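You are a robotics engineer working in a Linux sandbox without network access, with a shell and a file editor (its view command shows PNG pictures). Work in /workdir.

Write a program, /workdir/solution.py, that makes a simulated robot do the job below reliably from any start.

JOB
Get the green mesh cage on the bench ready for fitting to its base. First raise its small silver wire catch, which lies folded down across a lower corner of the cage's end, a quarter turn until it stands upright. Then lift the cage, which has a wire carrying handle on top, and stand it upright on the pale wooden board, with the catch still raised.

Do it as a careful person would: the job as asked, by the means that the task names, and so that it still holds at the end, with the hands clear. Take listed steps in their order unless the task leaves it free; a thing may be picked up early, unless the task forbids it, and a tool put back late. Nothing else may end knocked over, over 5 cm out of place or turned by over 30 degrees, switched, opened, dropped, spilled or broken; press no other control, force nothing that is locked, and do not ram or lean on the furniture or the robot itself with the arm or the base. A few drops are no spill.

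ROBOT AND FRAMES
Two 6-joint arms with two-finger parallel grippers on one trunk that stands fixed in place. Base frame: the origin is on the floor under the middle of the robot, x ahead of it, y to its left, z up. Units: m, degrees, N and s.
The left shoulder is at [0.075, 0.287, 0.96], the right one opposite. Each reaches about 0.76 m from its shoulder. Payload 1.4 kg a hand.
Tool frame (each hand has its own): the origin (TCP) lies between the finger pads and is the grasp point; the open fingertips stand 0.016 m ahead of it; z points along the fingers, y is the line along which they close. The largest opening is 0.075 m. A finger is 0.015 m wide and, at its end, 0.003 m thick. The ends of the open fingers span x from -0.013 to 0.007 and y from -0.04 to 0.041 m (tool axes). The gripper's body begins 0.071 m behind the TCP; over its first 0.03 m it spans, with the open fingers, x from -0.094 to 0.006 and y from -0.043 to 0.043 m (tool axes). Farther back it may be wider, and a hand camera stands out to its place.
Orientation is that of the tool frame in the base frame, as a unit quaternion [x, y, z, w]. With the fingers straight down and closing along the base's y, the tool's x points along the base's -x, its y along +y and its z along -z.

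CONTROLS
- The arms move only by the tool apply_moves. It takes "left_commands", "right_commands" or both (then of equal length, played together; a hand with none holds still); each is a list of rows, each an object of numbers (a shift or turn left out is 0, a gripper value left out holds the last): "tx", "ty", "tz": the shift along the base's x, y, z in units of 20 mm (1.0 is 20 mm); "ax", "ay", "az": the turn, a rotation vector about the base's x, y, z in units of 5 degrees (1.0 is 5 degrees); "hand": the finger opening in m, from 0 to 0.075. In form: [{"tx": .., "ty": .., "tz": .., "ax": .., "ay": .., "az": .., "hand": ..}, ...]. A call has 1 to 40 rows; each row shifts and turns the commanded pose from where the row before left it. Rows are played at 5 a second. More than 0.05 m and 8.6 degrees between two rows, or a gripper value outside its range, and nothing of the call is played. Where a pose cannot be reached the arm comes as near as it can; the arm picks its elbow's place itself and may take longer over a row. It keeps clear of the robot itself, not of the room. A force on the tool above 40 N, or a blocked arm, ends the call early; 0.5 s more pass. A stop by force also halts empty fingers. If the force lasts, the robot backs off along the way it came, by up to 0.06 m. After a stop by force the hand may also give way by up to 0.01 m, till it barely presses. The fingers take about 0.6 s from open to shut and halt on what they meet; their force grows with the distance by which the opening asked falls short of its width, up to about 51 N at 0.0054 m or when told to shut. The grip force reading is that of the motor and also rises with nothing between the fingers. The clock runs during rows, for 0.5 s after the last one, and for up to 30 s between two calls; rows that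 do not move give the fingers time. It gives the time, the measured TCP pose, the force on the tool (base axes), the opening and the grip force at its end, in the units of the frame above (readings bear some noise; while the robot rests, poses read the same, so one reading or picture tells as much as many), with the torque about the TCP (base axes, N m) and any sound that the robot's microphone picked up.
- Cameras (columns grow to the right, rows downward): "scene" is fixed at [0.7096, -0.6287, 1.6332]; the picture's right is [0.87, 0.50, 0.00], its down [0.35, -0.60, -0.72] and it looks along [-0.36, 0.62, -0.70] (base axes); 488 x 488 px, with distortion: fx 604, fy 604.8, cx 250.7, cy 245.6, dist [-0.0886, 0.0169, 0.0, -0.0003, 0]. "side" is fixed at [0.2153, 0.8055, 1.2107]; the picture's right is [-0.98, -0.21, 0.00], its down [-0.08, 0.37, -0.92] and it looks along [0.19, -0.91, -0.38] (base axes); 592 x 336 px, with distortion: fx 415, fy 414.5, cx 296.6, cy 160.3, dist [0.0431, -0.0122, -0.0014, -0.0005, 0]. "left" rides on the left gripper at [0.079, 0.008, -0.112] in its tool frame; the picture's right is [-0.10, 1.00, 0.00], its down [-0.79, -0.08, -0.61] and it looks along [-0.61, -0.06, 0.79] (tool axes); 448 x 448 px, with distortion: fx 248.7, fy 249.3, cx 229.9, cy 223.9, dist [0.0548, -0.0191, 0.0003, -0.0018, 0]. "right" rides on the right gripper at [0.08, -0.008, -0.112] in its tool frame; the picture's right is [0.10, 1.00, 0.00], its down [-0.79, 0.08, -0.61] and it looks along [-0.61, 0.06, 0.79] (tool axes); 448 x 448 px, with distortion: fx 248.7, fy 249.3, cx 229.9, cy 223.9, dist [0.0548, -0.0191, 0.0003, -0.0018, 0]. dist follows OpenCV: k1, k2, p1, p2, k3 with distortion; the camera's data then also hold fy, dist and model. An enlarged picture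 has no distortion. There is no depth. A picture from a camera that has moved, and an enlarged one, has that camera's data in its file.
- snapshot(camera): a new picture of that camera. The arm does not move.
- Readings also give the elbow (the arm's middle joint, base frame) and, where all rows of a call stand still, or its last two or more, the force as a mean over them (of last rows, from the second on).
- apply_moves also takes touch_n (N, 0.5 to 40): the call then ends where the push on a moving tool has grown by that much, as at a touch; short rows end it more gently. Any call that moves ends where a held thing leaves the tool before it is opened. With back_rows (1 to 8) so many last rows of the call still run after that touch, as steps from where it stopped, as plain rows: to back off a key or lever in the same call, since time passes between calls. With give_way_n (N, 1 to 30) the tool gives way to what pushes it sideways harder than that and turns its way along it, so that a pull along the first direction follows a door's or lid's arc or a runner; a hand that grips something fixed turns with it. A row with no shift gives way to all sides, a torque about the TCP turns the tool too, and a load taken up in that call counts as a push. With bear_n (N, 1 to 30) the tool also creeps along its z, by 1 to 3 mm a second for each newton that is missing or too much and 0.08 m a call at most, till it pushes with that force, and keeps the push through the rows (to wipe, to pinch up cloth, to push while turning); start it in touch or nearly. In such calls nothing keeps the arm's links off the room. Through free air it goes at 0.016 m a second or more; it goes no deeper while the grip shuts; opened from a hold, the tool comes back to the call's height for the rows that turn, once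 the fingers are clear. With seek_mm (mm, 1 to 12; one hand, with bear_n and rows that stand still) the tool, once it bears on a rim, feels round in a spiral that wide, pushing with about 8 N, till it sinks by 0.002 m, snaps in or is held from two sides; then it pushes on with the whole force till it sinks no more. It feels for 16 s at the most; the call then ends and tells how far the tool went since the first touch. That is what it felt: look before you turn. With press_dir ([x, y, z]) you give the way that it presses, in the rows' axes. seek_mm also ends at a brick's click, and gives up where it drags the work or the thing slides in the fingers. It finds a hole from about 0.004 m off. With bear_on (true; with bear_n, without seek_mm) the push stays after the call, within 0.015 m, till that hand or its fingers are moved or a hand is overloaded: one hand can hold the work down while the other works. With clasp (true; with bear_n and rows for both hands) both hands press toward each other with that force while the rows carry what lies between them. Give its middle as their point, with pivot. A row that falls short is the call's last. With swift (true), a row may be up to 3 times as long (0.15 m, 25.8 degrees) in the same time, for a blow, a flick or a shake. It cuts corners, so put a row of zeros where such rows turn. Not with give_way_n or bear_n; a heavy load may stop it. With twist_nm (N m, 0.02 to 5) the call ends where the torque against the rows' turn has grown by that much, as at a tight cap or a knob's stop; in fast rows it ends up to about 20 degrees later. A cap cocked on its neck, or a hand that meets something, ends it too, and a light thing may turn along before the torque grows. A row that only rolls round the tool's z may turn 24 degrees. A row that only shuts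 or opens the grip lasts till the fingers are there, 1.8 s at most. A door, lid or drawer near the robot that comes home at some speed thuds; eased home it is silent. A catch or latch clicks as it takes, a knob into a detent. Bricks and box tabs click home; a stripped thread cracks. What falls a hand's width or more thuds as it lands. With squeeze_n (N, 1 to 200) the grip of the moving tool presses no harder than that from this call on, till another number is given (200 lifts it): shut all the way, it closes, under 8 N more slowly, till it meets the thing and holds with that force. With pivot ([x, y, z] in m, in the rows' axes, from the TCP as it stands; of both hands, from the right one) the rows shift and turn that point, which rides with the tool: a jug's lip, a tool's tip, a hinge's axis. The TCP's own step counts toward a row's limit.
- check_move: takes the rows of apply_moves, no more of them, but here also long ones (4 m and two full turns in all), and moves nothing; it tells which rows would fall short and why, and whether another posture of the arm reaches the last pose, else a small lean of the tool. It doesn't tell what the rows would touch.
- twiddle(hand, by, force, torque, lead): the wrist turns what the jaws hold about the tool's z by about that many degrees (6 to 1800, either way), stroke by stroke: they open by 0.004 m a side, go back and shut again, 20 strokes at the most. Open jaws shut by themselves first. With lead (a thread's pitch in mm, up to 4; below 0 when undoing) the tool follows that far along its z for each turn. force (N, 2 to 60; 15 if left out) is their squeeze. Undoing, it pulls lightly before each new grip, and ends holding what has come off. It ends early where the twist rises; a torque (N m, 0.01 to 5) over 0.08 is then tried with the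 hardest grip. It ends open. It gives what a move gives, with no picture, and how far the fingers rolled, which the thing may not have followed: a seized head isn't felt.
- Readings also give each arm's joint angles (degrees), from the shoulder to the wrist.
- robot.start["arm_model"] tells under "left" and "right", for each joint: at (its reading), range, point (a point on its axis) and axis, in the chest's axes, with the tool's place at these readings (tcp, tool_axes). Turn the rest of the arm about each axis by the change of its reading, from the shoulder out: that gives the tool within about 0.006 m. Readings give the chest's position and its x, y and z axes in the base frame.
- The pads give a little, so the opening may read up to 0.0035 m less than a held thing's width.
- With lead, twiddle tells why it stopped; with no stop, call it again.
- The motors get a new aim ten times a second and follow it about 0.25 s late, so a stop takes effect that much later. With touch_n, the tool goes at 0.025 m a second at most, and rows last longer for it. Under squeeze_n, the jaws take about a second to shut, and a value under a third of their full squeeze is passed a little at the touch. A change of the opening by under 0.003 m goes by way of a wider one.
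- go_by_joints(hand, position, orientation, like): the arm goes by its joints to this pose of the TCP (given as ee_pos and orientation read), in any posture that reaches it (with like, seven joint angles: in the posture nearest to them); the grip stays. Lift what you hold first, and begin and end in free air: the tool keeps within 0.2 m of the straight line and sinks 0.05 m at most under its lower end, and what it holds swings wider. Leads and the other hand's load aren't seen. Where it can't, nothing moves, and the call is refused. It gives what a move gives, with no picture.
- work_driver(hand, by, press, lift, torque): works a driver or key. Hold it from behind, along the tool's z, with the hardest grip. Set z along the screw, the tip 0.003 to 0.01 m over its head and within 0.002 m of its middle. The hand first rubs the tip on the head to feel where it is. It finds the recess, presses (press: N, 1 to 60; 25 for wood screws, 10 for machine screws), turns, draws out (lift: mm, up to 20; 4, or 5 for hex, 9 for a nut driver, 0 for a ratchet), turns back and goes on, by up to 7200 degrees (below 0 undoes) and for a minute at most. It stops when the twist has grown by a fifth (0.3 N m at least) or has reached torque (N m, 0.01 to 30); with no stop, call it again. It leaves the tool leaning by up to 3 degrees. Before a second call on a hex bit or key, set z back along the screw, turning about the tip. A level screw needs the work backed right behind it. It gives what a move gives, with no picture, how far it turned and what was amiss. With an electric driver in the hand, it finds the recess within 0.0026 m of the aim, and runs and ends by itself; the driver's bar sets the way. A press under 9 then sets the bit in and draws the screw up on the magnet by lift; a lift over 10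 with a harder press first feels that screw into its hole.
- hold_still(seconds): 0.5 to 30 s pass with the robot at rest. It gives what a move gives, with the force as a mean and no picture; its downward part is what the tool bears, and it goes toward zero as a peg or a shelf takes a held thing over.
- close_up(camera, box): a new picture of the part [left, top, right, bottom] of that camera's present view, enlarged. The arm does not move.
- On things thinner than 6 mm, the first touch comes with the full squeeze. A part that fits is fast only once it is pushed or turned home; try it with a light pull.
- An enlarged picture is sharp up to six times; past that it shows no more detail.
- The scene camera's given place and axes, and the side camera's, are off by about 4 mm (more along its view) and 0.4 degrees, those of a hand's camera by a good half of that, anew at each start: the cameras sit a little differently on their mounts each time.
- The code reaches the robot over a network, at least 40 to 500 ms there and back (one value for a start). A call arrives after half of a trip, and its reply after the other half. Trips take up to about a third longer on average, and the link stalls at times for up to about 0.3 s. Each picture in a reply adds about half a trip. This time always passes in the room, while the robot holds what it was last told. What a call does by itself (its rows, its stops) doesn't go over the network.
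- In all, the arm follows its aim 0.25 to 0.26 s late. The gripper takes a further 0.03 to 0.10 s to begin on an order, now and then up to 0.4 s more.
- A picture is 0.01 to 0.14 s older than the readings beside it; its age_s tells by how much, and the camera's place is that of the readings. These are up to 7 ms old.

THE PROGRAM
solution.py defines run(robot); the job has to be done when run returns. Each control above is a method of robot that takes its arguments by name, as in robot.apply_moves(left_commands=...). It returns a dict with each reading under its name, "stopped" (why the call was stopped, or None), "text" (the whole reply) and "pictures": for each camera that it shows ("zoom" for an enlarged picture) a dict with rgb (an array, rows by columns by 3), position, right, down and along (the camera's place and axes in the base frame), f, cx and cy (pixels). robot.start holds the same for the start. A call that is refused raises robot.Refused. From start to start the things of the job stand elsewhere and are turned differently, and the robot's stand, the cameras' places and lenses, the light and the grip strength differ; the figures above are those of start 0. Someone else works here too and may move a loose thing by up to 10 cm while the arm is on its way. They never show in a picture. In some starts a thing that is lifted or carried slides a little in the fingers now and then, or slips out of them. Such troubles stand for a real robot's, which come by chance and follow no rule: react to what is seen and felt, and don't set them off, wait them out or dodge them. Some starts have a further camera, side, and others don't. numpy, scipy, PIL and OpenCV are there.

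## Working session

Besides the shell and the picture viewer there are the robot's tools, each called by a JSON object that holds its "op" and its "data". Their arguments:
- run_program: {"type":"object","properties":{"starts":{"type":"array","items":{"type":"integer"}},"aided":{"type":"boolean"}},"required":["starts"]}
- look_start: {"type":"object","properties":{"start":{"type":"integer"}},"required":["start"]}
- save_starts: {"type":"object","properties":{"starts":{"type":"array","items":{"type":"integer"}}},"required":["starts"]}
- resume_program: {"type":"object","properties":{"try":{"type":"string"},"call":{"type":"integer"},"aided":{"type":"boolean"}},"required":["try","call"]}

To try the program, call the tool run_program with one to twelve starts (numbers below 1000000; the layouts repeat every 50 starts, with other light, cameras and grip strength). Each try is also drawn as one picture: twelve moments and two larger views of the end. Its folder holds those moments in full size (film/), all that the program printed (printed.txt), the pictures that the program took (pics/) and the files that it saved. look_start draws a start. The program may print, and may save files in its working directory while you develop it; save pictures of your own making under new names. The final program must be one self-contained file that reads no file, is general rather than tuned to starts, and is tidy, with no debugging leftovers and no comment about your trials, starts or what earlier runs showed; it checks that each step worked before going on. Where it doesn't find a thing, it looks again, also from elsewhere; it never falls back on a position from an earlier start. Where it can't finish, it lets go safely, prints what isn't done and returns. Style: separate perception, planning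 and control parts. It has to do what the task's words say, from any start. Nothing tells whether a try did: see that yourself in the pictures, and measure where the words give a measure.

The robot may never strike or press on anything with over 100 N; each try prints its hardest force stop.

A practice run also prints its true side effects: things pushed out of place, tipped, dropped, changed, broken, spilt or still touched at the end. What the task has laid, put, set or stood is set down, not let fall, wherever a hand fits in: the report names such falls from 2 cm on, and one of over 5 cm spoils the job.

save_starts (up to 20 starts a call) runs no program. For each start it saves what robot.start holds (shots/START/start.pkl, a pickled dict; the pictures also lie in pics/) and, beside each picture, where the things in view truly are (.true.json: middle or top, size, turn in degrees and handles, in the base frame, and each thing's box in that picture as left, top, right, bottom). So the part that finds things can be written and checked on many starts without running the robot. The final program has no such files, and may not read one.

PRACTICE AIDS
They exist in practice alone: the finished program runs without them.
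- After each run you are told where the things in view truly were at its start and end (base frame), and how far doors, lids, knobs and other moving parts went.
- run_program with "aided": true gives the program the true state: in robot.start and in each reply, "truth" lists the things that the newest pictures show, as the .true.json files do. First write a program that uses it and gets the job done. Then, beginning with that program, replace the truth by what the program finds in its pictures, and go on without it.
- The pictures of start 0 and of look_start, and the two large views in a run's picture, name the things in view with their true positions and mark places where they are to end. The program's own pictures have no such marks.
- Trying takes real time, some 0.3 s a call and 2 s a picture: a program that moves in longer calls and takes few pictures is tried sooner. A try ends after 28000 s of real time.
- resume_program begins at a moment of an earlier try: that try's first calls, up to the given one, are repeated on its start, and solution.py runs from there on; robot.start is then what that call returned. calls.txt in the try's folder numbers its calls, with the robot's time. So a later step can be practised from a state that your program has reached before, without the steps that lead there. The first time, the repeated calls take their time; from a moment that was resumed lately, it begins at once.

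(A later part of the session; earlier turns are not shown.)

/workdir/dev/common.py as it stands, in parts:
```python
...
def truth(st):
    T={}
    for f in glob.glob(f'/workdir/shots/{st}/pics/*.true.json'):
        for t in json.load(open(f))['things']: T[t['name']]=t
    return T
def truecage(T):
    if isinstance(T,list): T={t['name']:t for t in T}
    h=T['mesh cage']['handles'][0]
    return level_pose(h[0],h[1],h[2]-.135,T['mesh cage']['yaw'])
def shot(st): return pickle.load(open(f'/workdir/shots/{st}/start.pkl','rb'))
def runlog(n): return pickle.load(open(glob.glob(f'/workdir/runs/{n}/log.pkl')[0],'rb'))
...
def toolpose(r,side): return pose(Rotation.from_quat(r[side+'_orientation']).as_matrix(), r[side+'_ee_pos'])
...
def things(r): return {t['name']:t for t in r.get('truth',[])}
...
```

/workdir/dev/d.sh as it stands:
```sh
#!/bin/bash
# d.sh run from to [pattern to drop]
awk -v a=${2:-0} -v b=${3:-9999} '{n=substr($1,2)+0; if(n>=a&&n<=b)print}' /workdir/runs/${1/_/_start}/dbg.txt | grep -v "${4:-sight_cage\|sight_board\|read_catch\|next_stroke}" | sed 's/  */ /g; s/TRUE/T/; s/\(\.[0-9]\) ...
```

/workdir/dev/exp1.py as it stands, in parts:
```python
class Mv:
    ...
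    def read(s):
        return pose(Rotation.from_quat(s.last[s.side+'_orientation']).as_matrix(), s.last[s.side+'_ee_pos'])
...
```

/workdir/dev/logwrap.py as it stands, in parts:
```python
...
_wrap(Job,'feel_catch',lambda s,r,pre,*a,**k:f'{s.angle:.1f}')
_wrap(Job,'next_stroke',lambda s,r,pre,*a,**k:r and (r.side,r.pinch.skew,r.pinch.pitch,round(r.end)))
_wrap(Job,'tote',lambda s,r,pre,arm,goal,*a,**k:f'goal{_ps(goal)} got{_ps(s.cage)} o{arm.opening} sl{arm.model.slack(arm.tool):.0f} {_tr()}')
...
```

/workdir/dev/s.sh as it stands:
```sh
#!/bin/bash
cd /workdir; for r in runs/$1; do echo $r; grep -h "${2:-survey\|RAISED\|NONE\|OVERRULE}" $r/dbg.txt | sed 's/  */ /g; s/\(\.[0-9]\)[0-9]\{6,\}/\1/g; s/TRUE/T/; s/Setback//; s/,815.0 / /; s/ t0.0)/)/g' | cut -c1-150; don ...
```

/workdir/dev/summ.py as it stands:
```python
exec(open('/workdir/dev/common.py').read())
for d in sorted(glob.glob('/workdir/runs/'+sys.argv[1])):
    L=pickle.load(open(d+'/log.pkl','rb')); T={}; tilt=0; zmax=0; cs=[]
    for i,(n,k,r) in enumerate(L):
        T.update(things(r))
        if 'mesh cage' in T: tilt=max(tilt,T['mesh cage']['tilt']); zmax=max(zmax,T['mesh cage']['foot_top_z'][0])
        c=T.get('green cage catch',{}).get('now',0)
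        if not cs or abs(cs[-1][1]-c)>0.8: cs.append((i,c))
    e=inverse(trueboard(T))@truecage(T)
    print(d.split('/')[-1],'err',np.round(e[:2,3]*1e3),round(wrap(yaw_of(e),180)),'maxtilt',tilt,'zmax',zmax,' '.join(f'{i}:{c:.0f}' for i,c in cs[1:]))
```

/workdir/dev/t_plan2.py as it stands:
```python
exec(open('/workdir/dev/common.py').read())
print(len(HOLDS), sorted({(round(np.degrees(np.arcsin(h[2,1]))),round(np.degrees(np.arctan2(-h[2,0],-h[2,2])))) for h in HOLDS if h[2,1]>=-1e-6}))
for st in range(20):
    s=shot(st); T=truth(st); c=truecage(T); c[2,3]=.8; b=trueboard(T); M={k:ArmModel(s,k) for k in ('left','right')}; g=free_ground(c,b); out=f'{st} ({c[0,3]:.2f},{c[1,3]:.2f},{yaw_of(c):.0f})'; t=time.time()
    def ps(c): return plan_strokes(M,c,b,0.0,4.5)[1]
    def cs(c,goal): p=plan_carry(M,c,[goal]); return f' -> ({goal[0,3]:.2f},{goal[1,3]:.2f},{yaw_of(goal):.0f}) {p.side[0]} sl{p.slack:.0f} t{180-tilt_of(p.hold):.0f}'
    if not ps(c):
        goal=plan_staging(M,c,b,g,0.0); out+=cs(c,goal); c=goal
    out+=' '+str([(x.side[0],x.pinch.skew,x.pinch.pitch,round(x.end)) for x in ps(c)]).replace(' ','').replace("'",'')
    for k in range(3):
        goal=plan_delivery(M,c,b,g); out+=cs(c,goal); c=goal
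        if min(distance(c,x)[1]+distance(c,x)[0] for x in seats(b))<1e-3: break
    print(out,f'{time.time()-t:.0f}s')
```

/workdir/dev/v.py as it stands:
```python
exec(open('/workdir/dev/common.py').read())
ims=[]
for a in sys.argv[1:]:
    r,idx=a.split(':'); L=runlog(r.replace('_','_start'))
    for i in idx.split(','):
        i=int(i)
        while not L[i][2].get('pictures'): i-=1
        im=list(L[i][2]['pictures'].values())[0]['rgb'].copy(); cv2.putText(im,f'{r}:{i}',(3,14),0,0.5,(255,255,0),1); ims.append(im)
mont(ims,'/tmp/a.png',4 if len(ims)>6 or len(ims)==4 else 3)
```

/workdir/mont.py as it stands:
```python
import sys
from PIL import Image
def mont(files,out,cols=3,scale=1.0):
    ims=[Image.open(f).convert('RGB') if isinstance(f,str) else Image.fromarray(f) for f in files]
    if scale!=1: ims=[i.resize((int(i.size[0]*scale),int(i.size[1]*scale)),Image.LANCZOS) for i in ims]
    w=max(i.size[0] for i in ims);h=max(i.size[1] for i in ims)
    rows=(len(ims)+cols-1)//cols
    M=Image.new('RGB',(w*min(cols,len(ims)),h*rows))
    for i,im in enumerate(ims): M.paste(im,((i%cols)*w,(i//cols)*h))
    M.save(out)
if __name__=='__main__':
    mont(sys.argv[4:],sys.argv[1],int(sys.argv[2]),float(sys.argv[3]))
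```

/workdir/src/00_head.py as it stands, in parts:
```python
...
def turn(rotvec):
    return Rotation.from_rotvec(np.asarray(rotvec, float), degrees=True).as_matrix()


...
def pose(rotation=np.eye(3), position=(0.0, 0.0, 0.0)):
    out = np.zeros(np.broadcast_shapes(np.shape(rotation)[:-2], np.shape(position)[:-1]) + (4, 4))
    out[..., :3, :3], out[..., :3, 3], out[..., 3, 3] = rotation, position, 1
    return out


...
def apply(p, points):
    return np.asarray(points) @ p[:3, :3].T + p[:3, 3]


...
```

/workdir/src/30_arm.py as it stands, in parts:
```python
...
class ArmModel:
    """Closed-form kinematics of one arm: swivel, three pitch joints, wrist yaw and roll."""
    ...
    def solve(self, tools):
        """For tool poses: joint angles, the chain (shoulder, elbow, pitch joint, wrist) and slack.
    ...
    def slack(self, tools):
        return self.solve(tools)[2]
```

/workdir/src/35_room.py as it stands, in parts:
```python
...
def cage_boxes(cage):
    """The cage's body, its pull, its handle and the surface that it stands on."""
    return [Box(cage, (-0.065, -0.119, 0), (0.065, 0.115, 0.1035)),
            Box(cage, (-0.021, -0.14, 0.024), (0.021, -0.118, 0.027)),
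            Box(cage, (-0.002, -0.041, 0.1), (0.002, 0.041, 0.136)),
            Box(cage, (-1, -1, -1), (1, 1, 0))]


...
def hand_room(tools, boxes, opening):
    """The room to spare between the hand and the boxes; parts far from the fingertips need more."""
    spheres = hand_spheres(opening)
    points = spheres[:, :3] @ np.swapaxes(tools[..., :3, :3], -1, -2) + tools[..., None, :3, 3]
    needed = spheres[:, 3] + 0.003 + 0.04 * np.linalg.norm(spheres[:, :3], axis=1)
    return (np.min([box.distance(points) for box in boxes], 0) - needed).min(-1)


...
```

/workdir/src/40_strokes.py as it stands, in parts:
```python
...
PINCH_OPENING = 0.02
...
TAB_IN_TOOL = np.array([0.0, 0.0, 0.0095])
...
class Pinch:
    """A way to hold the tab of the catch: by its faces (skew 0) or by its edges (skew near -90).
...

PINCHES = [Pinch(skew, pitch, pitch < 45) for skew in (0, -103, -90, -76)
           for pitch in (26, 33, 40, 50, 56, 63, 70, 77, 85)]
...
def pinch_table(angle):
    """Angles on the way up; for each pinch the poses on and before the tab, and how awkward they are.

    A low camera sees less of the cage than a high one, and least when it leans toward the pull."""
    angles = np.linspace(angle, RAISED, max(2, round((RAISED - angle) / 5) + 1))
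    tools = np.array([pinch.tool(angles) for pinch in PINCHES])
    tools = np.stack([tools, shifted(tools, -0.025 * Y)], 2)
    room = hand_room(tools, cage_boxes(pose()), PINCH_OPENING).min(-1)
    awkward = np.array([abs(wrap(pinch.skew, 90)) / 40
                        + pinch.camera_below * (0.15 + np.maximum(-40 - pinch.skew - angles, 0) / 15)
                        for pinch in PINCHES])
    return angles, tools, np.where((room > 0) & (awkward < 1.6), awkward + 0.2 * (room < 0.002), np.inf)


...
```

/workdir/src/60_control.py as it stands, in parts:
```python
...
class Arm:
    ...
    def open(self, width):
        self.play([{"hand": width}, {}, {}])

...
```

```bash
cd /workdir; python dev/summ.py '018*' | cut -c1-160; dev/s.sh '018*' 'RAISED\|NONE\|OVERRULE' | grep -B1 '^#' | grep -v '^--' | grep -v 'carry RAISED'
```

```text
018_start100 err [-1. -2.] 0 maxtilt 3 zmax 0.835 29:57 49:56 51:90
018_start101 err [2. 1.] 0 maxtilt 3 zmax 0.84 29:19 48:16 50:1 80:2 82:16 105:18 109:24 130:28 149:31 151:87 153:90
018_start102 err [ 2. -0.] 0 maxtilt 3 zmax 0.837 28:20 50:90
018_start103 err [-0. -1.] 0 maxtilt 3 zmax 0.842 116:50 135:51 137:90
018_start104 err [1. 0.] 0 maxtilt 2 zmax 0.837 30:51 33:49 60:50 62:88 64:90
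018_start105 err [ 3. -2.] 0 maxtilt 3 zmax 0.839 28:55 47:90
018_start106 err [-0. -2.] 0 maxtilt 1 zmax 0.833 29:58 50:59 52:90
018_start107 err [0. 0.] 0 maxtilt 12 zmax 0.844 85:52 110:53 112:90
018_start108 err [ 2. -1.] 0 maxtilt 2 zmax 0.841 84:56 103:90
018_start109 err [ 1. -0.] 0 maxtilt 3 zmax 0.84 42:54 61:90
018_start110 err [-1.  1.] 0 maxtilt 16 zmax 0.834 26:23 44:16 46:37 47:38 74:33 76:90
018_start69 err [-0.  2.] -1 maxtilt 2 zmax 0.832 110:51 131:90
runs/018_start101
#60 OVERRULE 2.5 0.43 0.35 92->2 T [0.448, -0.122] z0.8 y-11.0 t0 c0.7
#161 poise RAISED ('the cage is not where it was') T [0.418, -0.184] z0.8 y-4.0 t0 c90.0
runs/018_start103
#16 poise RAISED ('the cage is not where it was') T [0.389, -0.154] z0.8 y84.0 t0 c-0.0
runs/018_start104
#36 glimpse NONE T [0.454, -0.194] z0.8 y-171.0 t0 c48.7
#36 poise RAISED ("the left hand's camera does not see the cage where it should be") T [0.454, -0.194] z0.8 y-171.0 t0 c48.7
runs/018_start107
#177 tote RAISED ('the left arm cannot take the cage there') T [0.512, 0.06] z0.834 y-106.0 t1 c90.0
#241 glimpse NONE T [0.501, -0.061] z0.802 y-163.0 t8 c90.0
#242 tote RAISED ('the cage has swung in the fingers') T [0.501, -0.061] z0.802 y-163.0 t8 c90.0
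#244 glimpse NONE T [0.498, -0.133] z0.801 y175.0 t12 c90.0
#245 tote RAISED ('the cage has swung in the fingers') T [0.498, -0.133] z0.801 y175.0 t12 c90.0
runs/018_start109
#14 glimpse NONE T [0.533, -0.164] z0.8 y-83.0 t0 c-0.0
#14 poise RAISED ("the right hand's camera does not see the cage where it should be") T [0.533, -0.164] z0.8 y-83.0 t0 c-0.0
runs/018_start110
#46 feel_catch RAISED ('the jaws do not hold the catch') T [0.368, -0.103] z0.8 y1.0 t16 c36.6
#55 OVERRULE 37.5 0.43 0.40 92->38 T [0.383, -0.101] z0.8 y-2.0 t0 c37.6
#83 poise RAISED ('the cage is not where it was') T [0.441, -0.172] z0.8 y-11.0 t0 c90.0
runs/018_start69
#76 poise RAISED ('the cage is not where it was') T [0.506, -0.11] z0.8 y-169.0 t0 c-0.0
```

```bash
cd /workdir && dev/d.sh 018_110 24 47 | cut -c1-120; dev/d.sh 018_101 42 52 | cut -c1-120;  dev/d.sh 018_101 78 155 | grep -B2 feel_c | grep -v '^--' | cut -c1-120; python dev/v.py 018_110:43,45 018_101:47,49
```

```text
#25 g r e0.47 d2 r0.4 tip[ 41.6 -133.8 31.3] o0.0012 sl39 T [0.382, -0.1] z0.8 y0.0 t0 c-0.0
#25 feel_catch -0.5
#27 g r e0.33 d4 r3.5 tip[ 44.3 -133.7 41.3] o0.0012 sl18 T [0.374, -0.099] z0.8 y0.0 t4 c23.0
#27 feel_catch 22.4
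#32 g r e0.46 d13 r4.8 tip[ -15.3 -166.2 114.1] o0.0201 sl14 T [0.38, -0.1] z0.8 y0.0 t0 c23.0
#32 poise right z[ 0.72 0.45 -0.53] x[-0.37 0.89 0.27]
#34 g r e0.42 d3 r0.3 tip[ 14.9 -160.4 79.3] o0.0201 sl16 T [0.38, -0.1] z0.8 y0.0 t0 c23.0
#36 g r e0.45 d4 r0.7 tip[ 45. -154.9 45.6] o0.0201 sl22 T [0.38, -0.1] z0.8 y0.0 t0 c23.0
#38 g r e0.46 d1 r0.2 tip[ 46.6 -150.9 40.3] o0.0201 sl22 T [0.38, -0.1] z0.8 y0.0 t0 c23.0
#40 g r e0.31 d1 r0.3 tip[ 45.2 -141.7 39.5] o0.0201 sl20 T [0.38, -0.1] z0.8 y0.0 t0 c23.0
#43 g r e0.35 d1 r0.2 tip[ 43.4 -133.4 39.4] o0.0201 sl19 T [0.38, -0.1] z0.8 y0.0 t0 c23.0
#45 g r e0.40 d1 r0.4 tip[ 43. -133.4 37.4] o0.0074 sl19 T [0.38, -0.1] z0.8 y0.0 t0 c16.2
#45 feel_catch 15.9
#46 feel_catch RAISED Setback('the jaws do not hold the catch') T [0.368, -0.103] z0.8 y1.0 t16 c36.6
#44 g r e0.28 d1 r0.3 tip[ 43.2 -139.8 38.7] o0.0199 sl22 T [0.414, -0.121] z0.8 y-9.0 t0 c18.8
#47 g r e0.35 d1 r0.3 tip[ 42.8 -134. 37.9] o0.0199 sl23 T [0.414, -0.121] z0.8 y-9.0 t0 c18.8
#49 g r e0.34 d0 r0.1 tip[ 42.9 -134. 37.4] o0.0073 sl23 T [0.414, -0.121] z0.8 y-9.0 t0 c15.8
#49 feel_catch 15.9
#79 g r e0.48 d1 r0.1 tip[ 41.1 -133.6 31.3] o0.0199 sl35 T [0.448, -0.122] z0.8 y-11.0 t0 c0.7
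#81 g r e0.50 d0 r0.1 tip[ 41.3 -132.4 32.9] o0.0011 sl35 T [0.448, -0.122] z0.8 y-11.0 t0 c1.6
#81 feel_catch 2.5
#83 g r e0.40 d4 r0.4 tip[ 43. -132.2 39.6] o0.0011 sl13 T [0.448, -0.123] z0.8 y-11.0 t0 c16.5
#83 feel_catch 16.4
#104 g r e0.38 d1 r0.2 tip[ 44. -134.1 38.2] o0.0201 sl29 T [0.448, -0.123] z0.8 y-11.0 t0 c16.6
#106 g r e0.39 d1 r0.3 tip[ 43.8 -134.1 37.8] o0.0075 sl29 T [0.449, -0.123] z0.8 y-11.0 t0 c17.5
#106 feel_catch 17.4
#108 g r e0.34 d3 r0.2 tip[ 45.3 -133.7 36.2] o0.0075 sl29 T [0.449, -0.123] z0.8 y-10.0 t0 c17.6
#108 feel_catch 17.5
#110 g r e0.48 d2 r1.0 tip[ 45.3 -133.6 38.2] o0.0067 sl29 T [0.452, -0.123] z0.8 y-11.0 t0 c24.2
#110 feel_catch 22.0
#129 g r e0.39 d0 r0.3 tip[ 44. -133.4 40.5] o0.0196 sl30 T [0.452, -0.123] z0.8 y-11.0 t0 c24.1
#131 g r e0.42 d1 r0.4 tip[ 43.4 -133.7 42.7] o0.007 sl30 T [0.452, -0.123] z0.8 y-10.0 t0 c28.1
#131 feel_catch 26.0
#133 g r e0.44 d1 r0.1 tip[ 44.1 -133.6 42.7] o0.007 sl30 T [0.452, -0.123] z0.8 y-10.0 t0 c28.3
#133 feel_catch 27.0
#148 g r e0.43 d1 r0.3 tip[ 45.3 -134.4 43. ] o0.0201 sl29 T [0.452, -0.123] z0.8 y-10.0 t0 c28.4
#150 g r e0.43 d1 r0.1 tip[ 46.6 -134. 43.1] o0.0076 sl29 T [0.453, -0.124] z0.8 y-10.0 t0 c30.6
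#150 feel_catch 30.0
#152 g r e0.56 d11 r1.3 tip[ 66.9 -133.3 54.6] o0.0069 sl28 T [0.469, -0.124] z0.8 y-11.0 t0 c86.8
#152 feel_catch 85.5
#154 g r e0.53 d4 r3.5 tip[ 68.3 -133.4 54.8] o0.0069 sl20 T [0.477, -0.125] z0.799 y-12.0 t3 c90.0
#154 feel_catch 89.0
```

View /tmp/a.png

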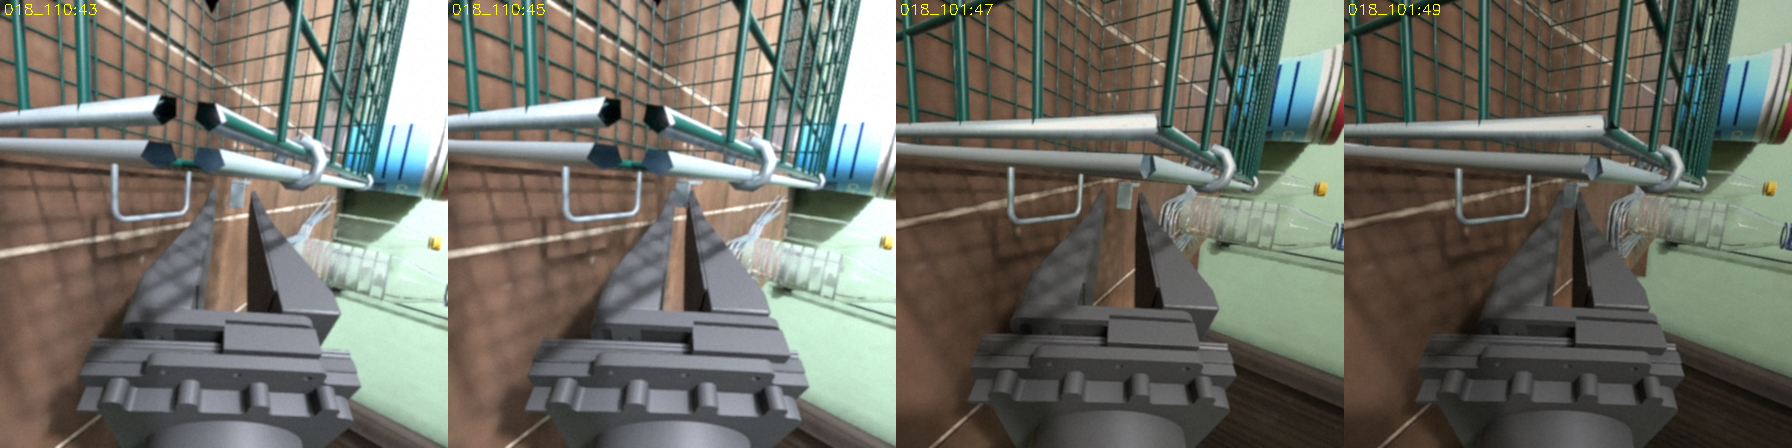

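```bash
cd /workdir && grep next_stroke runs/018_start101/dbg.txt | uniq -f1 | tr '\n' ' ' | sed 's/next_stroke//g; s/right/r/g'; echo; cat > /tmp/t.py <<'E'
exec(open('/workdir/dev/common.py').read())
np.set_printoptions(precision=1)
for n,i in (('018_start110',46),('018_start101',50),('018_start102',50)):
    L=runlog(n); M=ArmModel(L[0][2],'right'); r0=L[i-2][2]; r1=L[i][2]; t=toolpose(r0,'right')
    print(n,r1['stopped'],r1['right_opening'],r0['right_force'],r1['right_force'],{k:v for k,v in things(r1)['mesh cage'].items() if k in('centre','tilt','foot_top_z','handles')},things(r1).get('green cage catch',{}).get('centre'),things(r0).get('green cage catch',{}).get('centre'), list(r1['pictures']))
    for j,row in enumerate(L[i][1]['right_commands']):
        g=lambda ks:np.array([row.get(x,0) for x in ks])
        t=pose(turn(5*g(('ax','ay','az')))@t[:3,:3],t[:3,3]+.02*g(('tx','ty','tz')))
        if j%5==0 or j==len(L[i][1]['right_commands'])-1: print('  ',j,apply(t,TAB_IN_TOOL)*1e3,M.solve(t)[0])
    t=toolpose(r1,'right'); print('  got',apply(t,TAB_IN_TOOL)*1e3,M.solve(t)[0])
E
python /tmp/t.py; ls runs/018_start110/film; sed -n 45,48p runs/018_start110/calls.txt
```

```text
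#10  ('r', 0, 50, 20) #32  ('r', -76, 63, 92) #62  ('r', 0, 50, 17) #85  ('r', -76, 63, 37) #88  ('r', -76, 63, 26) #112  ('r', -76, 63, 37) #115  ('r', -76, 63, 27) #135  ('r', -90, 63, 92) 
018_start110 None 0.0009 [1.2, 0.1, -0.9] [-4.2, 0.5, -0.4] {'centre': [0.391, -0.105, 0.885], 'tilt': 16, 'foot_top_z': [0.8, 0.969], 'handles': [[0.368, -0.103, 0.947]]} [0.451, -0.224, 0.871] [0.433, -0.223, 0.835] []
   0 [ 413.1 -235.6  853.2] [-13.1  17.4 154.8 -42.6  51.5  79.2]
   5 [ 416.5 -235.4  862.8] [-11.3  10.9 139.3  -1.2  56.3  77.5]
   10 [ 422.4 -235.2  870. ] [ -9.4  17.5 119.5  30.3  60.7  78.1]
   15 [ 430.1 -234.9  873.7] [-7.9 30.5 97.  57.7 64.2 79.8]
   20 [ 438.  -234.7  874.1] [-6.8 45.9 73.6 81.8 66.5 81.9]
   21 [ 438.  -234.7  874.1] [-6.8 45.9 73.6 81.8 66.5 81.9]
  got [ 439.8 -235.5  877. ] [-7.  45.1 74.1 80.9 66.3 81.3]
018_start101 stopped in row 20 (right hand): the held thing left the tool; the commanded pose is now the measured one 0.0 [-0.3, 0.0, 1.4] [5.1, -1.3, -0.7] {'centre': [0.451, -0.125, 0.869], 'tilt': 0, 'foot_top_z': [0.8, 0.937], 'handles': [[0.448, -0.122, 0.935]]} [0.476, -0.253, 0.83] [0.446, -0.251, 0.834] []
   0 [ 444.1 -255.1  823.4] [-12.   25.9 151.1 -47.9  61.   86.4]
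   5 [ 448.5 -255.6  832.5] [-11.4  19.2 136.1  -7.2  62.4  86.5]
   10 [ 455.2 -256.5  838.8] [-10.9  25.4 115.6  25.9  63.5  87. ]
   15 [ 463.5 -257.6  841.5] [-10.6  38.7  91.4  55.4  64.3  87.7]
   20 [ 471.4 -258.8  840.8] [-10.4  55.5  64.5  82.3  64.8  88.4]
   21 [ 471.4 -258.8  840.8] [-10.4  55.5  64.5  82.3  64.8  88.4]
  got [ 466.3 -258.7  841.2] [-10.6  45.   81.3  66.2  64.5  87.9]
018_start102 None 0.0075 [1.6, -0.1, -0.1] [-5.4, -0.2, -0.8] {'centre': [0.396, -0.051, 0.875], 'tilt': 3, 'foot_top_z': [0.8, 0.951], 'handles': [[0.391, -0.045, 0.941]]} [0.465, -0.17, 0.861] [0.45, -0.168, 0.836] []
   0 [ 433.3 -177.4  851.5] [ -0.4  21.8 152.2 -50.1  60.4  87.5]
   5 [ 438.1 -177.1  861.4] [  0.1  14.4 137.1  -8.3  61.7  87.2]
   10 [ 445.3 -176.6  868.2] [  0.5  20.6 116.4  25.2  62.8  87.3]
   15 [ 454.3 -176.1  871. ] [ 0.9 34.1 91.9 55.  63.6 87.8]
   20 [ 461.1 -175.7  870.7] [ 1.1 46.9 71.5 75.8 64.  88.2]
  got [ 463.2 -176.9  873.5] [ 0.9 46.2 71.9 75.1 64.  87.9]
00_0s.png
01_15s.png
02_39s.png
03_59s.png
04_75s.png
05_97s.png
06_118s.png
07_150s.png
08_171s.png
09_202s.png
10_247s.png
11_284s.png
45 84.2 s snapshot
46 89.8 s apply_moves
47 91.7 s apply_moves
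48 93.5 s apply_moves
```

```bash
cd /workdir && cat > dev/t_fric.py <<'E'
exec(open('/workdir/dev/common.py').read())
np.set_printoptions(precision=2,formatter={'float':lambda x:'%5.2f'%x})
ALL={}
for d in sorted(glob.glob('/workdir/runs/01[678]*')):
    L=pickle.load(open(d+'/log.pkl','rb'))
    for side in('left','right'):
        M=ArmModel(L[0][2],side); cmd=toolpose(L[0][2],side); rec=[]; q0=M.solve(cmd)[0]
        for i,(n,k,r) in enumerate(L):
            if n=='apply_moves' and side+'_commands' in k:
                P=[cmd]
                for row in k[side+'_commands']:
                    g=lambda ks:np.array([row.get(x,0) for x in ks])
                    cmd=pose(turn(5*g(('ax','ay','az')))@cmd[:3,:3],cmd[:3,3]+.02*g(('tx','ty','tz'))); P.append(cmd)
                t=toolpose(r,side)
                if r['stopped']: cmd=t; P=[t]
                rec.append((i,M.solve(np.array(P))[0],M.solve(t)[0],r[side+'_opening'],np.array(r[side+'_joint angles'])[[0,1,3,4,5,6]]))
        ALL[d[-12:],side]=(M,rec)
pickle.dump(ALL,open('dev/fric.pkl','wb'))
S=[]
for (n,side),(M,rec) in ALL.items():
    R=[(Q[-1]-Q[max(0,len(Q)-5)],Q[-1]-q) for i,Q,q,o,_ in rec if o>.015]
    if len(R)<20: continue
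    D,E=np.array(R).transpose(1,0,2)
    f=lambda fn,s:np.array([fn(E[s*D[:,j]>2,j]) if (s*D[:,j]>2).sum()>1 else np.nan for j in range(6)])
    S.append([f(np.mean,1),f(np.mean,-1),f(np.std,1),f(np.std,-1)])
    if len(S)<9: print(n,side[0],'+',S[-1][0],'-',S[-1][1])
S=np.array(S); print('mean\n',np.nanmean(S,0),'\nstd between runs\n',np.nanstd(S,0)[:2])
E
python dev/t_fric.py
```

```text
/016_start50 r + [ 0.37  0.39  0.50  0.49  0.58   nan] - [-0.24 -0.60 -0.69 -0.61   nan -0.28]
/016_start51 r + [ 0.23  0.27 -0.19  0.59  0.30  0.21] - [-0.32 -0.44 -0.88 -0.08 -0.39 -0.31]
/016_start52 l + [ 0.04  0.88   nan  0.51   nan  0.31] - [-0.17 -0.42 -0.79  0.08   nan -0.24]
/016_start52 r + [ 0.15  0.56  0.23  0.66  0.25   nan] - [-0.30 -0.33 -0.50 -0.33   nan -0.28]
/016_start53 l + [  nan  0.59   nan  0.16   nan  0.50] - [-0.20 -0.46 -0.58 -0.76 -0.23 -0.13]
/016_start53 r + [ 0.20  0.63  0.35  0.59  0.52  0.13] - [-0.28 -0.47 -0.84 -0.68   nan -0.39]
/016_start54 l + [ 0.19  0.69  0.32  0.57   nan  0.24] - [-0.19 -0.48 -0.71 -0.26 -0.30 -0.52]
/016_start55 r + [-0.02  0.52  0.21  0.56  0.27  0.15] - [-0.26 -0.35 -0.38 -0.44   nan   nan]
mean
 [[ 0.16  0.57  0.30  0.35  0.34  0.25]
 [-0.20 -0.50 -0.55 -0.36 -0.39 -0.26]
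 [ 0.13  0.21  0.29  0.24  0.17  0.20]
 [ 0.16  0.19  0.28  0.34  0.15  0.18]] 
std between runs
 [[ 0.11  0.18  0.22  0.18  0.14  0.17]
 [ 0.11  0.18  0.19  0.24  0.15  0.15]]
```

```bash
cd /workdir && cat > /tmp/t.py <<'E'
exec(open('/workdir/dev/common.py').read())
PINCHES[:] = [Pinch(skew, pitch, pitch < 45) for skew in (0, -90) for pitch in (26, 33, 40, 45, 50, 56, 63, 70, 77, 85)]
angles,tools,awk=pinch_table(0.0); print(np.round(angles).astype(int))
room=hand_room(tools,cage_boxes(pose()),PINCH_OPENING).min(-1)
cols=[]
for st,side in ((1,'right'),(10,'right'),(13,'right'),(13,'left'),(18,'right')):
    s=shot(st); c=truecage(truth(st)); c[2,3]=.8; cols.append(ArmModel(s,side).slack(c@tools).min(-1))
for i,p in enumerate(PINCHES):
    print('%4d %2d'%(p.skew,p.pitch),''.join('#' if r<-.006 else '+' if r<=0 else 'a' if not np.isfinite(a) else '.' for r,a in zip(room[i],awk[i])),*[''.join('-' if x<2 else '~' if x<4.5 else 'o' for x in sl[i]) for sl in cols])
E
python /tmp/t.py
```

```text
[ 0  5 10 15 20 26 31 36 41 46 51 56 61 66 72 77 82 87 92]
   0 26 ######++..........+ oooo~-------------- ---~--------------- ------------------- ooooooooooooooooo~- oooooooooooooo-----
   0 33 +.................+ ooooo-------------- oooo--------------- o~~---------------- oooooooooooooooooo- oooooooooooooo-----
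   0 40 ..................+ ooooo-------------- ooooo-------------- oooooooooooooo----- oooooooooooooooooo- oooooooooooooo-----
   0 45 ++++++++++++++++... oooooo------------- ooooo~------------- oooooooooooooooo--- -----------------o- ooooooooooooooo----
   0 50 ................... oooooo------------- ooooo~------------- ooooooooooooooo---- ------------------- oooooooooooooo-----
   0 56 ................... oooooo------------- ooooo~------------- ooooooooooooooo---- ------------------- oooooooooooooo-----
   0 63 ................... oooooo------------- ooooo~------------- oooooooooooooo----- ------------------- oooooooooooooo-----
   0 70 ................... ooooo~------------- ooooo~------------- oooooooooooooo----- ------------------- oooooooooooooo-----
   0 77 ..................+ ooooo~------------- ooooo~------------- ooooooooooooo~----- ------------------- oooooooooooooo-----
   0 85 ..................+ ooooo-------------- ooooo-------------- oooooooooooo~------ ------------------- oooooooooooooo-----
 -90 26 ####+a............. ---~o~--------~~ooo ------------------- ------------------- -----oooooooooooooo ------------~oooooo
 -90 33 ###+aa............. ----ooooooooooooooo ----o~~-----~~~oooo --------------~ooo~ ---~ooooooooooooooo ------------~oooooo
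 -90 40 ####a++##+......... -----oooooooooooooo ----ooooooooooooooo --------------ooooo --~oooooooooooooooo ------------~oooooo
 -90 45 ########++......... ---~ooooooooooooooo ---oooooooooooooooo ------------~oooooo ------------------- -----------~ooooooo
 -90 50 #######+........... ----ooooooooooooooo ---~ooooooooooooooo ------------~oooooo ---~--------------- ------------ooooooo
 -90 56 #####++............ ----ooooooooooooooo ----ooooooooooooooo ------------~oooooo --o---------------- ------------ooooooo
 -90 63 ####+.............. -----oooooooooooooo ----ooooooooooooooo -------------oooooo -~----------------- ------------~oooooo
 -90 70 ###++.+............ -----oooooooooooooo -----oooooooooooooo -------------oooooo -~----------------- ------------~oooooo
 -90 77 ###+++#............ -----oooooooooooooo -----oooooooooooooo -------------oooooo ------------------- -------------oooooo
 -90 85 ###+###+........... -----oooooooooooooo -----oooooooooooooo -------------oooooo ------------------- -------------~ooooo
```

```bash
cd /workdir && sed -i 's/for skew in (0, -103, -90, -76)/for skew in (0, -98, -90, -84)/; s/abs(wrap(pinch.skew, 90)) \/ 40/abs(wrap(pinch.skew, 90)) \/ 20/' src/40_strokes.py && python dev/t_plan2.py > /tmp/p1.txt; diff <(sed 's/ [0-9]*s$//' /tmp/p0.txt) <(sed 's/ [0-9]*s$//' /tmp/p1.txt) | grep '^>'; dev/d.sh 018_107 150 250 'sight_cage\|sight_board\|read_catch\|next_stroke\|glimpse [lr]' | cut -c1-135
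```

```text
> 1 (0.41,-0.12,-9) [(r,0,50,26),(r,-90,63,92)] -> (0.43,0.23,-17) l sl17 t33
> 2 (0.39,-0.05,3) -> (0.41,-0.05,-12) r sl16 t14 [(r,0,50,31),(r,-90,63,92)] -> (0.46,0.30,1) l sl20 t20
> 10 (0.38,-0.10,-1) -> (0.43,-0.12,-16) r sl18 t14 [(r,0,50,26),(r,-84,63,92)] -> (0.45,0.16,2) l sl29 t40
> 13 (0.47,-0.14,-132) [(l,0,40,36),(l,-84,26,92)] -> (0.54,0.10,-83) r sl19 t50
> 18 (0.49,-0.07,-118) -> (0.51,-0.04,-118) r sl16 t30 [(l,0,40,46),(l,-90,33,92)] -> (0.57,0.17,-99) l sl23 t42
#162 tote goal(487,-137,836.0 y-179.2 t0.0) got(481,-131,819.3 y-178.8 t1.9) o0.0029 sl27 T [0.486, -0.129] z0.815 y-179.0 t2 c90.0
#165 tote goal(481,-131,836.0 y-178.8 t0.0) got(482,-132,840.1 y-178.7 t0.3) o0.0029 sl29 T [0.483, -0.127] z0.839 y-179.0 t0 c90.0
#168 tote goal(491,-69,831.0 y-154.8 t0.0) got(501,-88,818.0 y-161.1 t7.6) o0.0027 sl43 T [0.503, -0.066] z0.8 y-161.0 t8 c90.0
#171 tote goal(501,-88,836.0 y-161.1 t0.0) got(504,-91,849.2 y-160.9 t1.9) o0.0027 sl23 T [0.504, -0.083] z0.844 y-161.0 t2 c90.0
#174 tote goal(500,-6,831.0 y-130.8 t0.0) got(501,-8,837.5 y-131.9 t2.5) o0.0027 sl20 T [0.5, -0.009] z0.833 y-132.0 t3 c90.0
#177 tote goal(509,58,831.0 y-106.8 t0.0) got(510,57,836.0 y-106.0 t0.8) o0.0027 sl9 T [0.512, 0.06] z0.834 y-106.0 t1 c90.0
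#177 tote RAISED Setback('the left arm cannot take the cage there') T [0.512, 0.06] z0.834 y-106.0 t1 c90.0
#180 tote goal(502,-8,831.0 y-130.5 t0.0) got(503,2,815.8 y-129.0 t1.3) o0.0027 sl23 T [0.508, 0.006] z0.813 y-129.0 t1 c90.0
#183 tote goal(503,2,836.0 y-129.0 t0.0) got(501,-0,829.5 y-129.4 t0.8) o0.0027 sl22 T [0.505, 0.004] z0.828 y-130.0 t1 c90.0
#186 tote goal(494,-72,831.0 y-154.9 t0.0) got(493,-72,832.3 y-154.6 t1.3) o0.0027 sl26 T [0.496, -0.064] z0.83 y-155.0 t1 c90.0
#189 tote goal(486,-137,831.0 y-179.4 t0.0) got(482,-138,839.9 y-179.4 t2.6) o0.0027 sl19 T [0.487, -0.129] z0.833 y-180.0 t2 c90.0
#191 watch_board (519,121,815.0 y97.2 t0.0)
#194 tote goal(486,-137,813.0 y-179.4 t0.0) got(485,-139,816.8 y179.9 t0.6) o0.0027 sl24 T [0.486, -0.133] z0.815 y180.0 t1 c90.0
#197 tote goal(486,-137,807.0 y-179.4 t0.0) got(486,-137,804.7 y-179.6 t0.2) o0.0027 sl25 T [0.487, -0.132] z0.804 y-180.0 t0 c90.0
#200 tote goal(486,-137,798.0 y-179.6 t0.0) got(486,-137,800.8 y-179.7 t0.2) o0.0027 sl26 T [0.487, -0.133] z0.8 y-180.0 t0 c90.0
#202 carry RAISED Setback('the left arm cannot take the cage there') T [0.488, -0.133] z0.8 y180.0 t0 c90.0
#210 survey cage(486,-137,800.5 y-179.7 t0.1) board(519,121,815.0 y97.2 t0.0) angle 88.5 T [0.488, -0.133] z0.8 y180.0 t0 c90.0
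#213 poise left z[-0.37 0.67 -0.64] x[-0.33 -0.74 -0.58]
#236 tote goal(487,-138,836.0 y-179.5 t0.0) got(480,-131,815.4 y-179.4 t2.4) o0.0027 sl27 T [0.486, -0.13] z0.81 y-180.0 t2 c90.0
#239 tote goal(480,-131,836.0 y-179.4 t0.0) got(482,-131,833.6 y-179.2 t0.5) o0.0027 sl29 T [0.485, -0.127] z0.832 y-180.0 t0 c90.0
#241 g NONE T [0.501, -0.061] z0.802 y-163.0 t8 c90.0
#242 tote RAISED Setback('the cage has swung in the fingers') T [0.501, -0.061] z0.802 y-163.0 t8 c90.0
#244 g NONE T [0.498, -0.133] z0.801 y175.0 t12 c90.0
#245 tote RAISED Setback('the cage has swung in the fingers') T [0.498, -0.133] z0.801 y175.0 t12 c90.0
#248 carry RAISED Setback('the cage has swung in the fingers') T [0.504, -0.148] z0.8 y175.0 t0 c90.0
```

```bash
cd /workdir && ls src dev runs | head -100 && wc -l src/*.py && cat src/00_head.py src/10_things.py
```

```text
dev:
arm_scalar.py
build.sh
common.py
d.sh
ends.pkl
exp1.py
fit0.py
fits.pkl
fric.pkl
he0.py
logwrap.py
ov0.py
run1.py
run2.py
s.sh
sub.py
summ.py
t.py
t_board.py
t_board2.py
t_bottle.py
t_c.py
t_catch.py
t_ends.py
t_f.py
t_fit.py
t_fric.py
t_h2.py
t_hand.py
t_he.py
t_model.py
t_model2.py
t_plan.py
t_plan2.py
t_r11.py
t_r11b.py
t_servo.py
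t_spot.py
t_track.py
v.py

runs:
002_start1
002_start4
003_start10
003_start16
003_start4
003_start7
004_start0
005_start7
006_start0
007_start0
008_start0
009_start0
010_start0
010_start1
010_start16
011_start6
012_start0
012_start1
012_start2
012_start3
012_start4
012_start6
013_start10
013_start3
013_start5
013_start7
013_start8
013_start9
014_start11
014_start12
014_start13
014_start14
014_start15
014_start18
014_start19
014_start7
015_start11
015_start14
015_start16
015_start17
015_start57
015_start68
016_start50
016_start51
016_start52
016_start53
016_start54
016_start55
016_start56
016_start58
016_start59
016_start60
016_start63
016_start65
017_start61
017_start62
017_start64
  102 src/00_head.py
  108 src/10_things.py
  367 src/20_perception.py
   90 src/22_board.py
   25 src/24_fingers.py
   85 src/26_camera.py
   77 src/30_arm.py
   81 src/35_room.py
  133 src/40_strokes.py
  118 src/45_carry.py
  100 src/60_control.py
  407 src/70_job.py
 1693 total
"""Raise the catch of the mesh cage, then stand the cage on the wooden board.

Perception fits wire models of the cage, its catch and the board to the pictures.
Planning picks the arm, the grip and the path from the arms' kinematics.
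Control steers the hands by their cameras, checks each step, and looks afresh after a setback.
"""
import collections
import dataclasses
import functools
import itertools

import cv2
import numpy as np
from scipy import ndimage
from scipy.spatial import ConvexHull
from scipy.spatial.transform import Rotation

# ======================================================================================
# Geometry: poses are 4 x 4 matrices; lengths in metres, angles in degrees
# ======================================================================================

X, Y, Z = np.eye(3)


def dot(a, b):
    return (a * b).sum(-1)


def unit(v):
    v = np.asarray(v, float)
    return v / (np.linalg.norm(v, axis=-1, keepdims=True) + 1e-12)


def turn(rotvec):
    return Rotation.from_rotvec(np.asarray(rotvec, float), degrees=True).as_matrix()


def rotvec_of(matrix):
    return Rotation.from_matrix(matrix).as_rotvec(degrees=True)


def pose(rotation=np.eye(3), position=(0.0, 0.0, 0.0)):
    out = np.zeros(np.broadcast_shapes(np.shape(rotation)[:-2], np.shape(position)[:-1]) + (4, 4))
    out[..., :3, :3], out[..., :3, 3], out[..., 3, 3] = rotation, position, 1
    return out


def level_pose(x, y, z, yaw):
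    return pose(turn(Z * yaw), (x, y, z))


def inverse(p):
    return pose(p[:3, :3].T, -p[:3, :3].T @ p[:3, 3])


def apply(p, points):
    return np.asarray(points) @ p[:3, :3].T + p[:3, 3]


def shifted(p, by):
    return pose(position=by) @ p


def yaw_of(p):
    return np.degrees(np.arctan2(p[1, 0] - p[0, 1], p[0, 0] + p[1, 1]))


def tilt_of(p):
    return np.degrees(np.arccos(np.clip(p[2, 2], -1, 1)))


def at_height(p, height):
    """The pose made level and put at that height."""
    return level_pose(*p[:2, 3], height, yaw_of(p))


def wrap(angle, period=360.0):
    return (angle + period / 2) % period - period / 2


def gap(a, b):
    """The shift and the turn that lead from pose a to pose b."""
    return b[:3, 3] - a[:3, 3], rotvec_of(b[:3, :3] @ a[:3, :3].T)


def distance(a, b):
    """The length and the angle between two poses."""
    shift, rotvec = gap(a, b)
    return np.linalg.norm(shift), np.linalg.norm(rotvec)


def blend(a, b, share):
    shift, rotvec = gap(a, b)
    return pose(turn(rotvec * share) @ a[:3, :3], a[:3, 3] + shift * share)


def between(a, b, step, step_turn):
    """Evenly spaced poses after a, up to and with b."""
    length, angle = distance(a, b)
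    count = max(1, int(np.ceil(max(length / step, angle / step_turn))))
    return [blend(a, b, (i + 1) / count) for i in range(count)]


# ======================================================================================
# The things. Cage frame: origin in the middle of its floor, y from the flap to the back, z up.
# Board frame: origin in the middle of its top, y along its length.
# ======================================================================================

BENCH_Z = 0.8
WORK_AREA = ((0.15, 0.85), (-0.55, 0.60))
BOARD_HALF = np.array([0.07, 0.12])
BOARD_THICKNESS = 0.015
BOARD_TOP = BENCH_Z + BOARD_THICKNESS
BOARD_BLOCK = ((*-BOARD_HALF, -BOARD_THICKNESS), (*BOARD_HALF, 0.0))
BOARD_CORNERS = np.array(list(itertools.product(*zip(*BOARD_BLOCK))))

PITCH = 0.0127
CAGE_HALF = np.array([5 * PITCH, 9 * PITCH])
CAGE_FLOOR, CAGE_ROOF = 0.0006, 0.1022
FLAP_Y = -0.1173
HANDLE = np.array([0.0, 0.0, 0.1346])
CATCH_PIVOT = np.array([0.069, -0.1218, 0.030])
CATCH_LENGTH = 0.027
CATCH_STRIP = ((-0.028, -0.0008, -0.004), (0.004, 0.0008, 0.004))
CATCH_TAB = ((-0.028, -0.0132, -0.004), (-0.026, -0.0008, 0.004))

# A finger at several depths z of the tool frame: (z, x of its sloping back, thickness).
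FINGER_SECTIONS = ((0.016, -0.005, 0.002), (0.008, -0.012, 0.0035), (0.0, -0.019, 0.005),
                   (-0.009, -0.027, 0.0065), (-0.022, -0.041, 0.012), (-0.035, -0.055, 0.018),
                   (-0.044, -0.075, 0.022), (-0.052, -0.094, 0.025))


class Wires:
    """Points along straight wires, each with its wire's direction and the way to its neighbour."""

    def __init__(self, segments, spacing):
        rows = []
        for a, b, neighbour in np.array(segments, float):
            count = max(1, round(np.linalg.norm(b - a) / spacing))
            rows += [(a + (i + 0.5) / count * (b - a), unit(b - a), neighbour) for i in range(count)]
        self.points, self.directions, self.neighbours = np.array(rows).transpose(1, 0, 2)


def mesh_segments(axis):
    """The green wires that run along one axis of the cage."""
    (w, l), low, high = CAGE_HALF, CAGE_FLOOR, CAGE_ROOF
    xs, ys, zs = np.linspace(-w, w, 11), np.linspace(-l, l, 19)[1:], np.linspace(low, high, 9)[1:-1]
    walls, ends, lids = (-w, w), (FLAP_Y, l), (low, high)
    if axis == 0:
        return ([((-w, y, z), (w, y, z), PITCH * Y) for y in ys for z in lids]
                + [((-w, y, z), (w, y, z), PITCH * Z) for y in ends for z in zs])
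    if axis == 1:
        return ([((x, -l, z), (x, l, z), PITCH * X) for x in xs for z in lids]
                + [((x, -l, z), (x, l, z), PITCH * Z) for x in walls for z in zs])
    return ([((x, y, low), (x, y, high), PITCH * Y) for x in walls for y in ys]
            + [((x, y, low), (x, y, high), PITCH * X) for x in xs[1:-1] for y in ends])


def chain(*corners):
    return [(a, b, np.zeros(3)) for a, b in zip(corners[:-1], corners[1:])]


def block_edges(block, eye):
    """The edges of a block, given by two opposite corners, that can be seen from the eye."""
    block = np.array(block)
    facing = np.array([eye < block[0], eye > block[1]])
    segments = []
    for axis, i, j in itertools.product(range(3), (0, 1), (0, 1)):
        u, v = (axis + 1) % 3, (axis + 2) % 3
        if facing[i, u] or facing[j, v]:
            ends = block.copy()
            ends[:, u], ends[:, v] = block[i, u], block[j, v]
            segments += chain(*ends)
    return segments


def silver_segments():
    """The flap's frame, its pull and the carrying handle."""
    w, y, roof, top = CAGE_HALF[0], FLAP_Y, CAGE_ROOF, HANDLE[2]
    return (chain((-w, y, 0.005), (w, y, 0.005), (w, y, roof), (-w, y, roof), (-w, y, 0.005))
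            + chain((-0.02, y, 0.0254), (-0.02, -0.139, 0.0254), (0.02, -0.139, 0.0254), (0.02, y, 0.0254))
            + chain((0, -0.04, roof), (0, -0.04, 0.127), (0, -0.032, top),
                    (0, 0.032, top), (0, 0.04, 0.127), (0, 0.04, roof)))


def gripper_parts(opening):
    """The corners of the gripper's convex parts, in the tool frame."""
    wide = 0.025 + opening / 2
    parts = [list(itertools.product((-0.094, 0.0065), (-wide, wide), (-0.052, -0.07))),
             list(itertools.product((-0.094, -0.004), (-0.049, 0.049), (-0.062, -0.085))),
             list(itertools.product((-0.075, -0.012), (-0.04, 0.04), (-0.085, -0.16)))]
    for way, pair in itertools.product((-1, 1), zip(FINGER_SECTIONS, FINGER_SECTIONS[1:])):
        parts.append([(x, way * (opening / 2 + y), z) for z, back, thick in pair
                      for x in (back, 0.0065) for y in (0, thick)])
    return parts


def finger_outline(opening):
    """The edges of the two fingers' ends as a hand camera sees them, in the tool frame."""
    profile = ((0.0065, 0.0063, -0.009), (0.0065, 0.0045, 0.0), (0.0065, 0.002, 0.016),
               (0.0065, 0.0, 0.016), (-0.005, 0.0, 0.016), (-0.023, 0.0, -0.0045))
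    return Wires(sum((chain(*[(x, way * (opening / 2 + 0.0004 + y), z) for x, y, z in profile])
                      for way in (-1, 1)), []), 0.001)


MESH_BY_AXIS = [Wires(mesh_segments(axis), 1.7 * PITCH) for axis in range(3)]
MESH = Wires(sum((mesh_segments(axis) for axis in range(3)), []), PITCH / 2)
SPARSE_MESH = Wires(sum((mesh_segments(axis) for axis in range(3)), []), PITCH)
SILVER = Wires(silver_segments(), 0.004)
```

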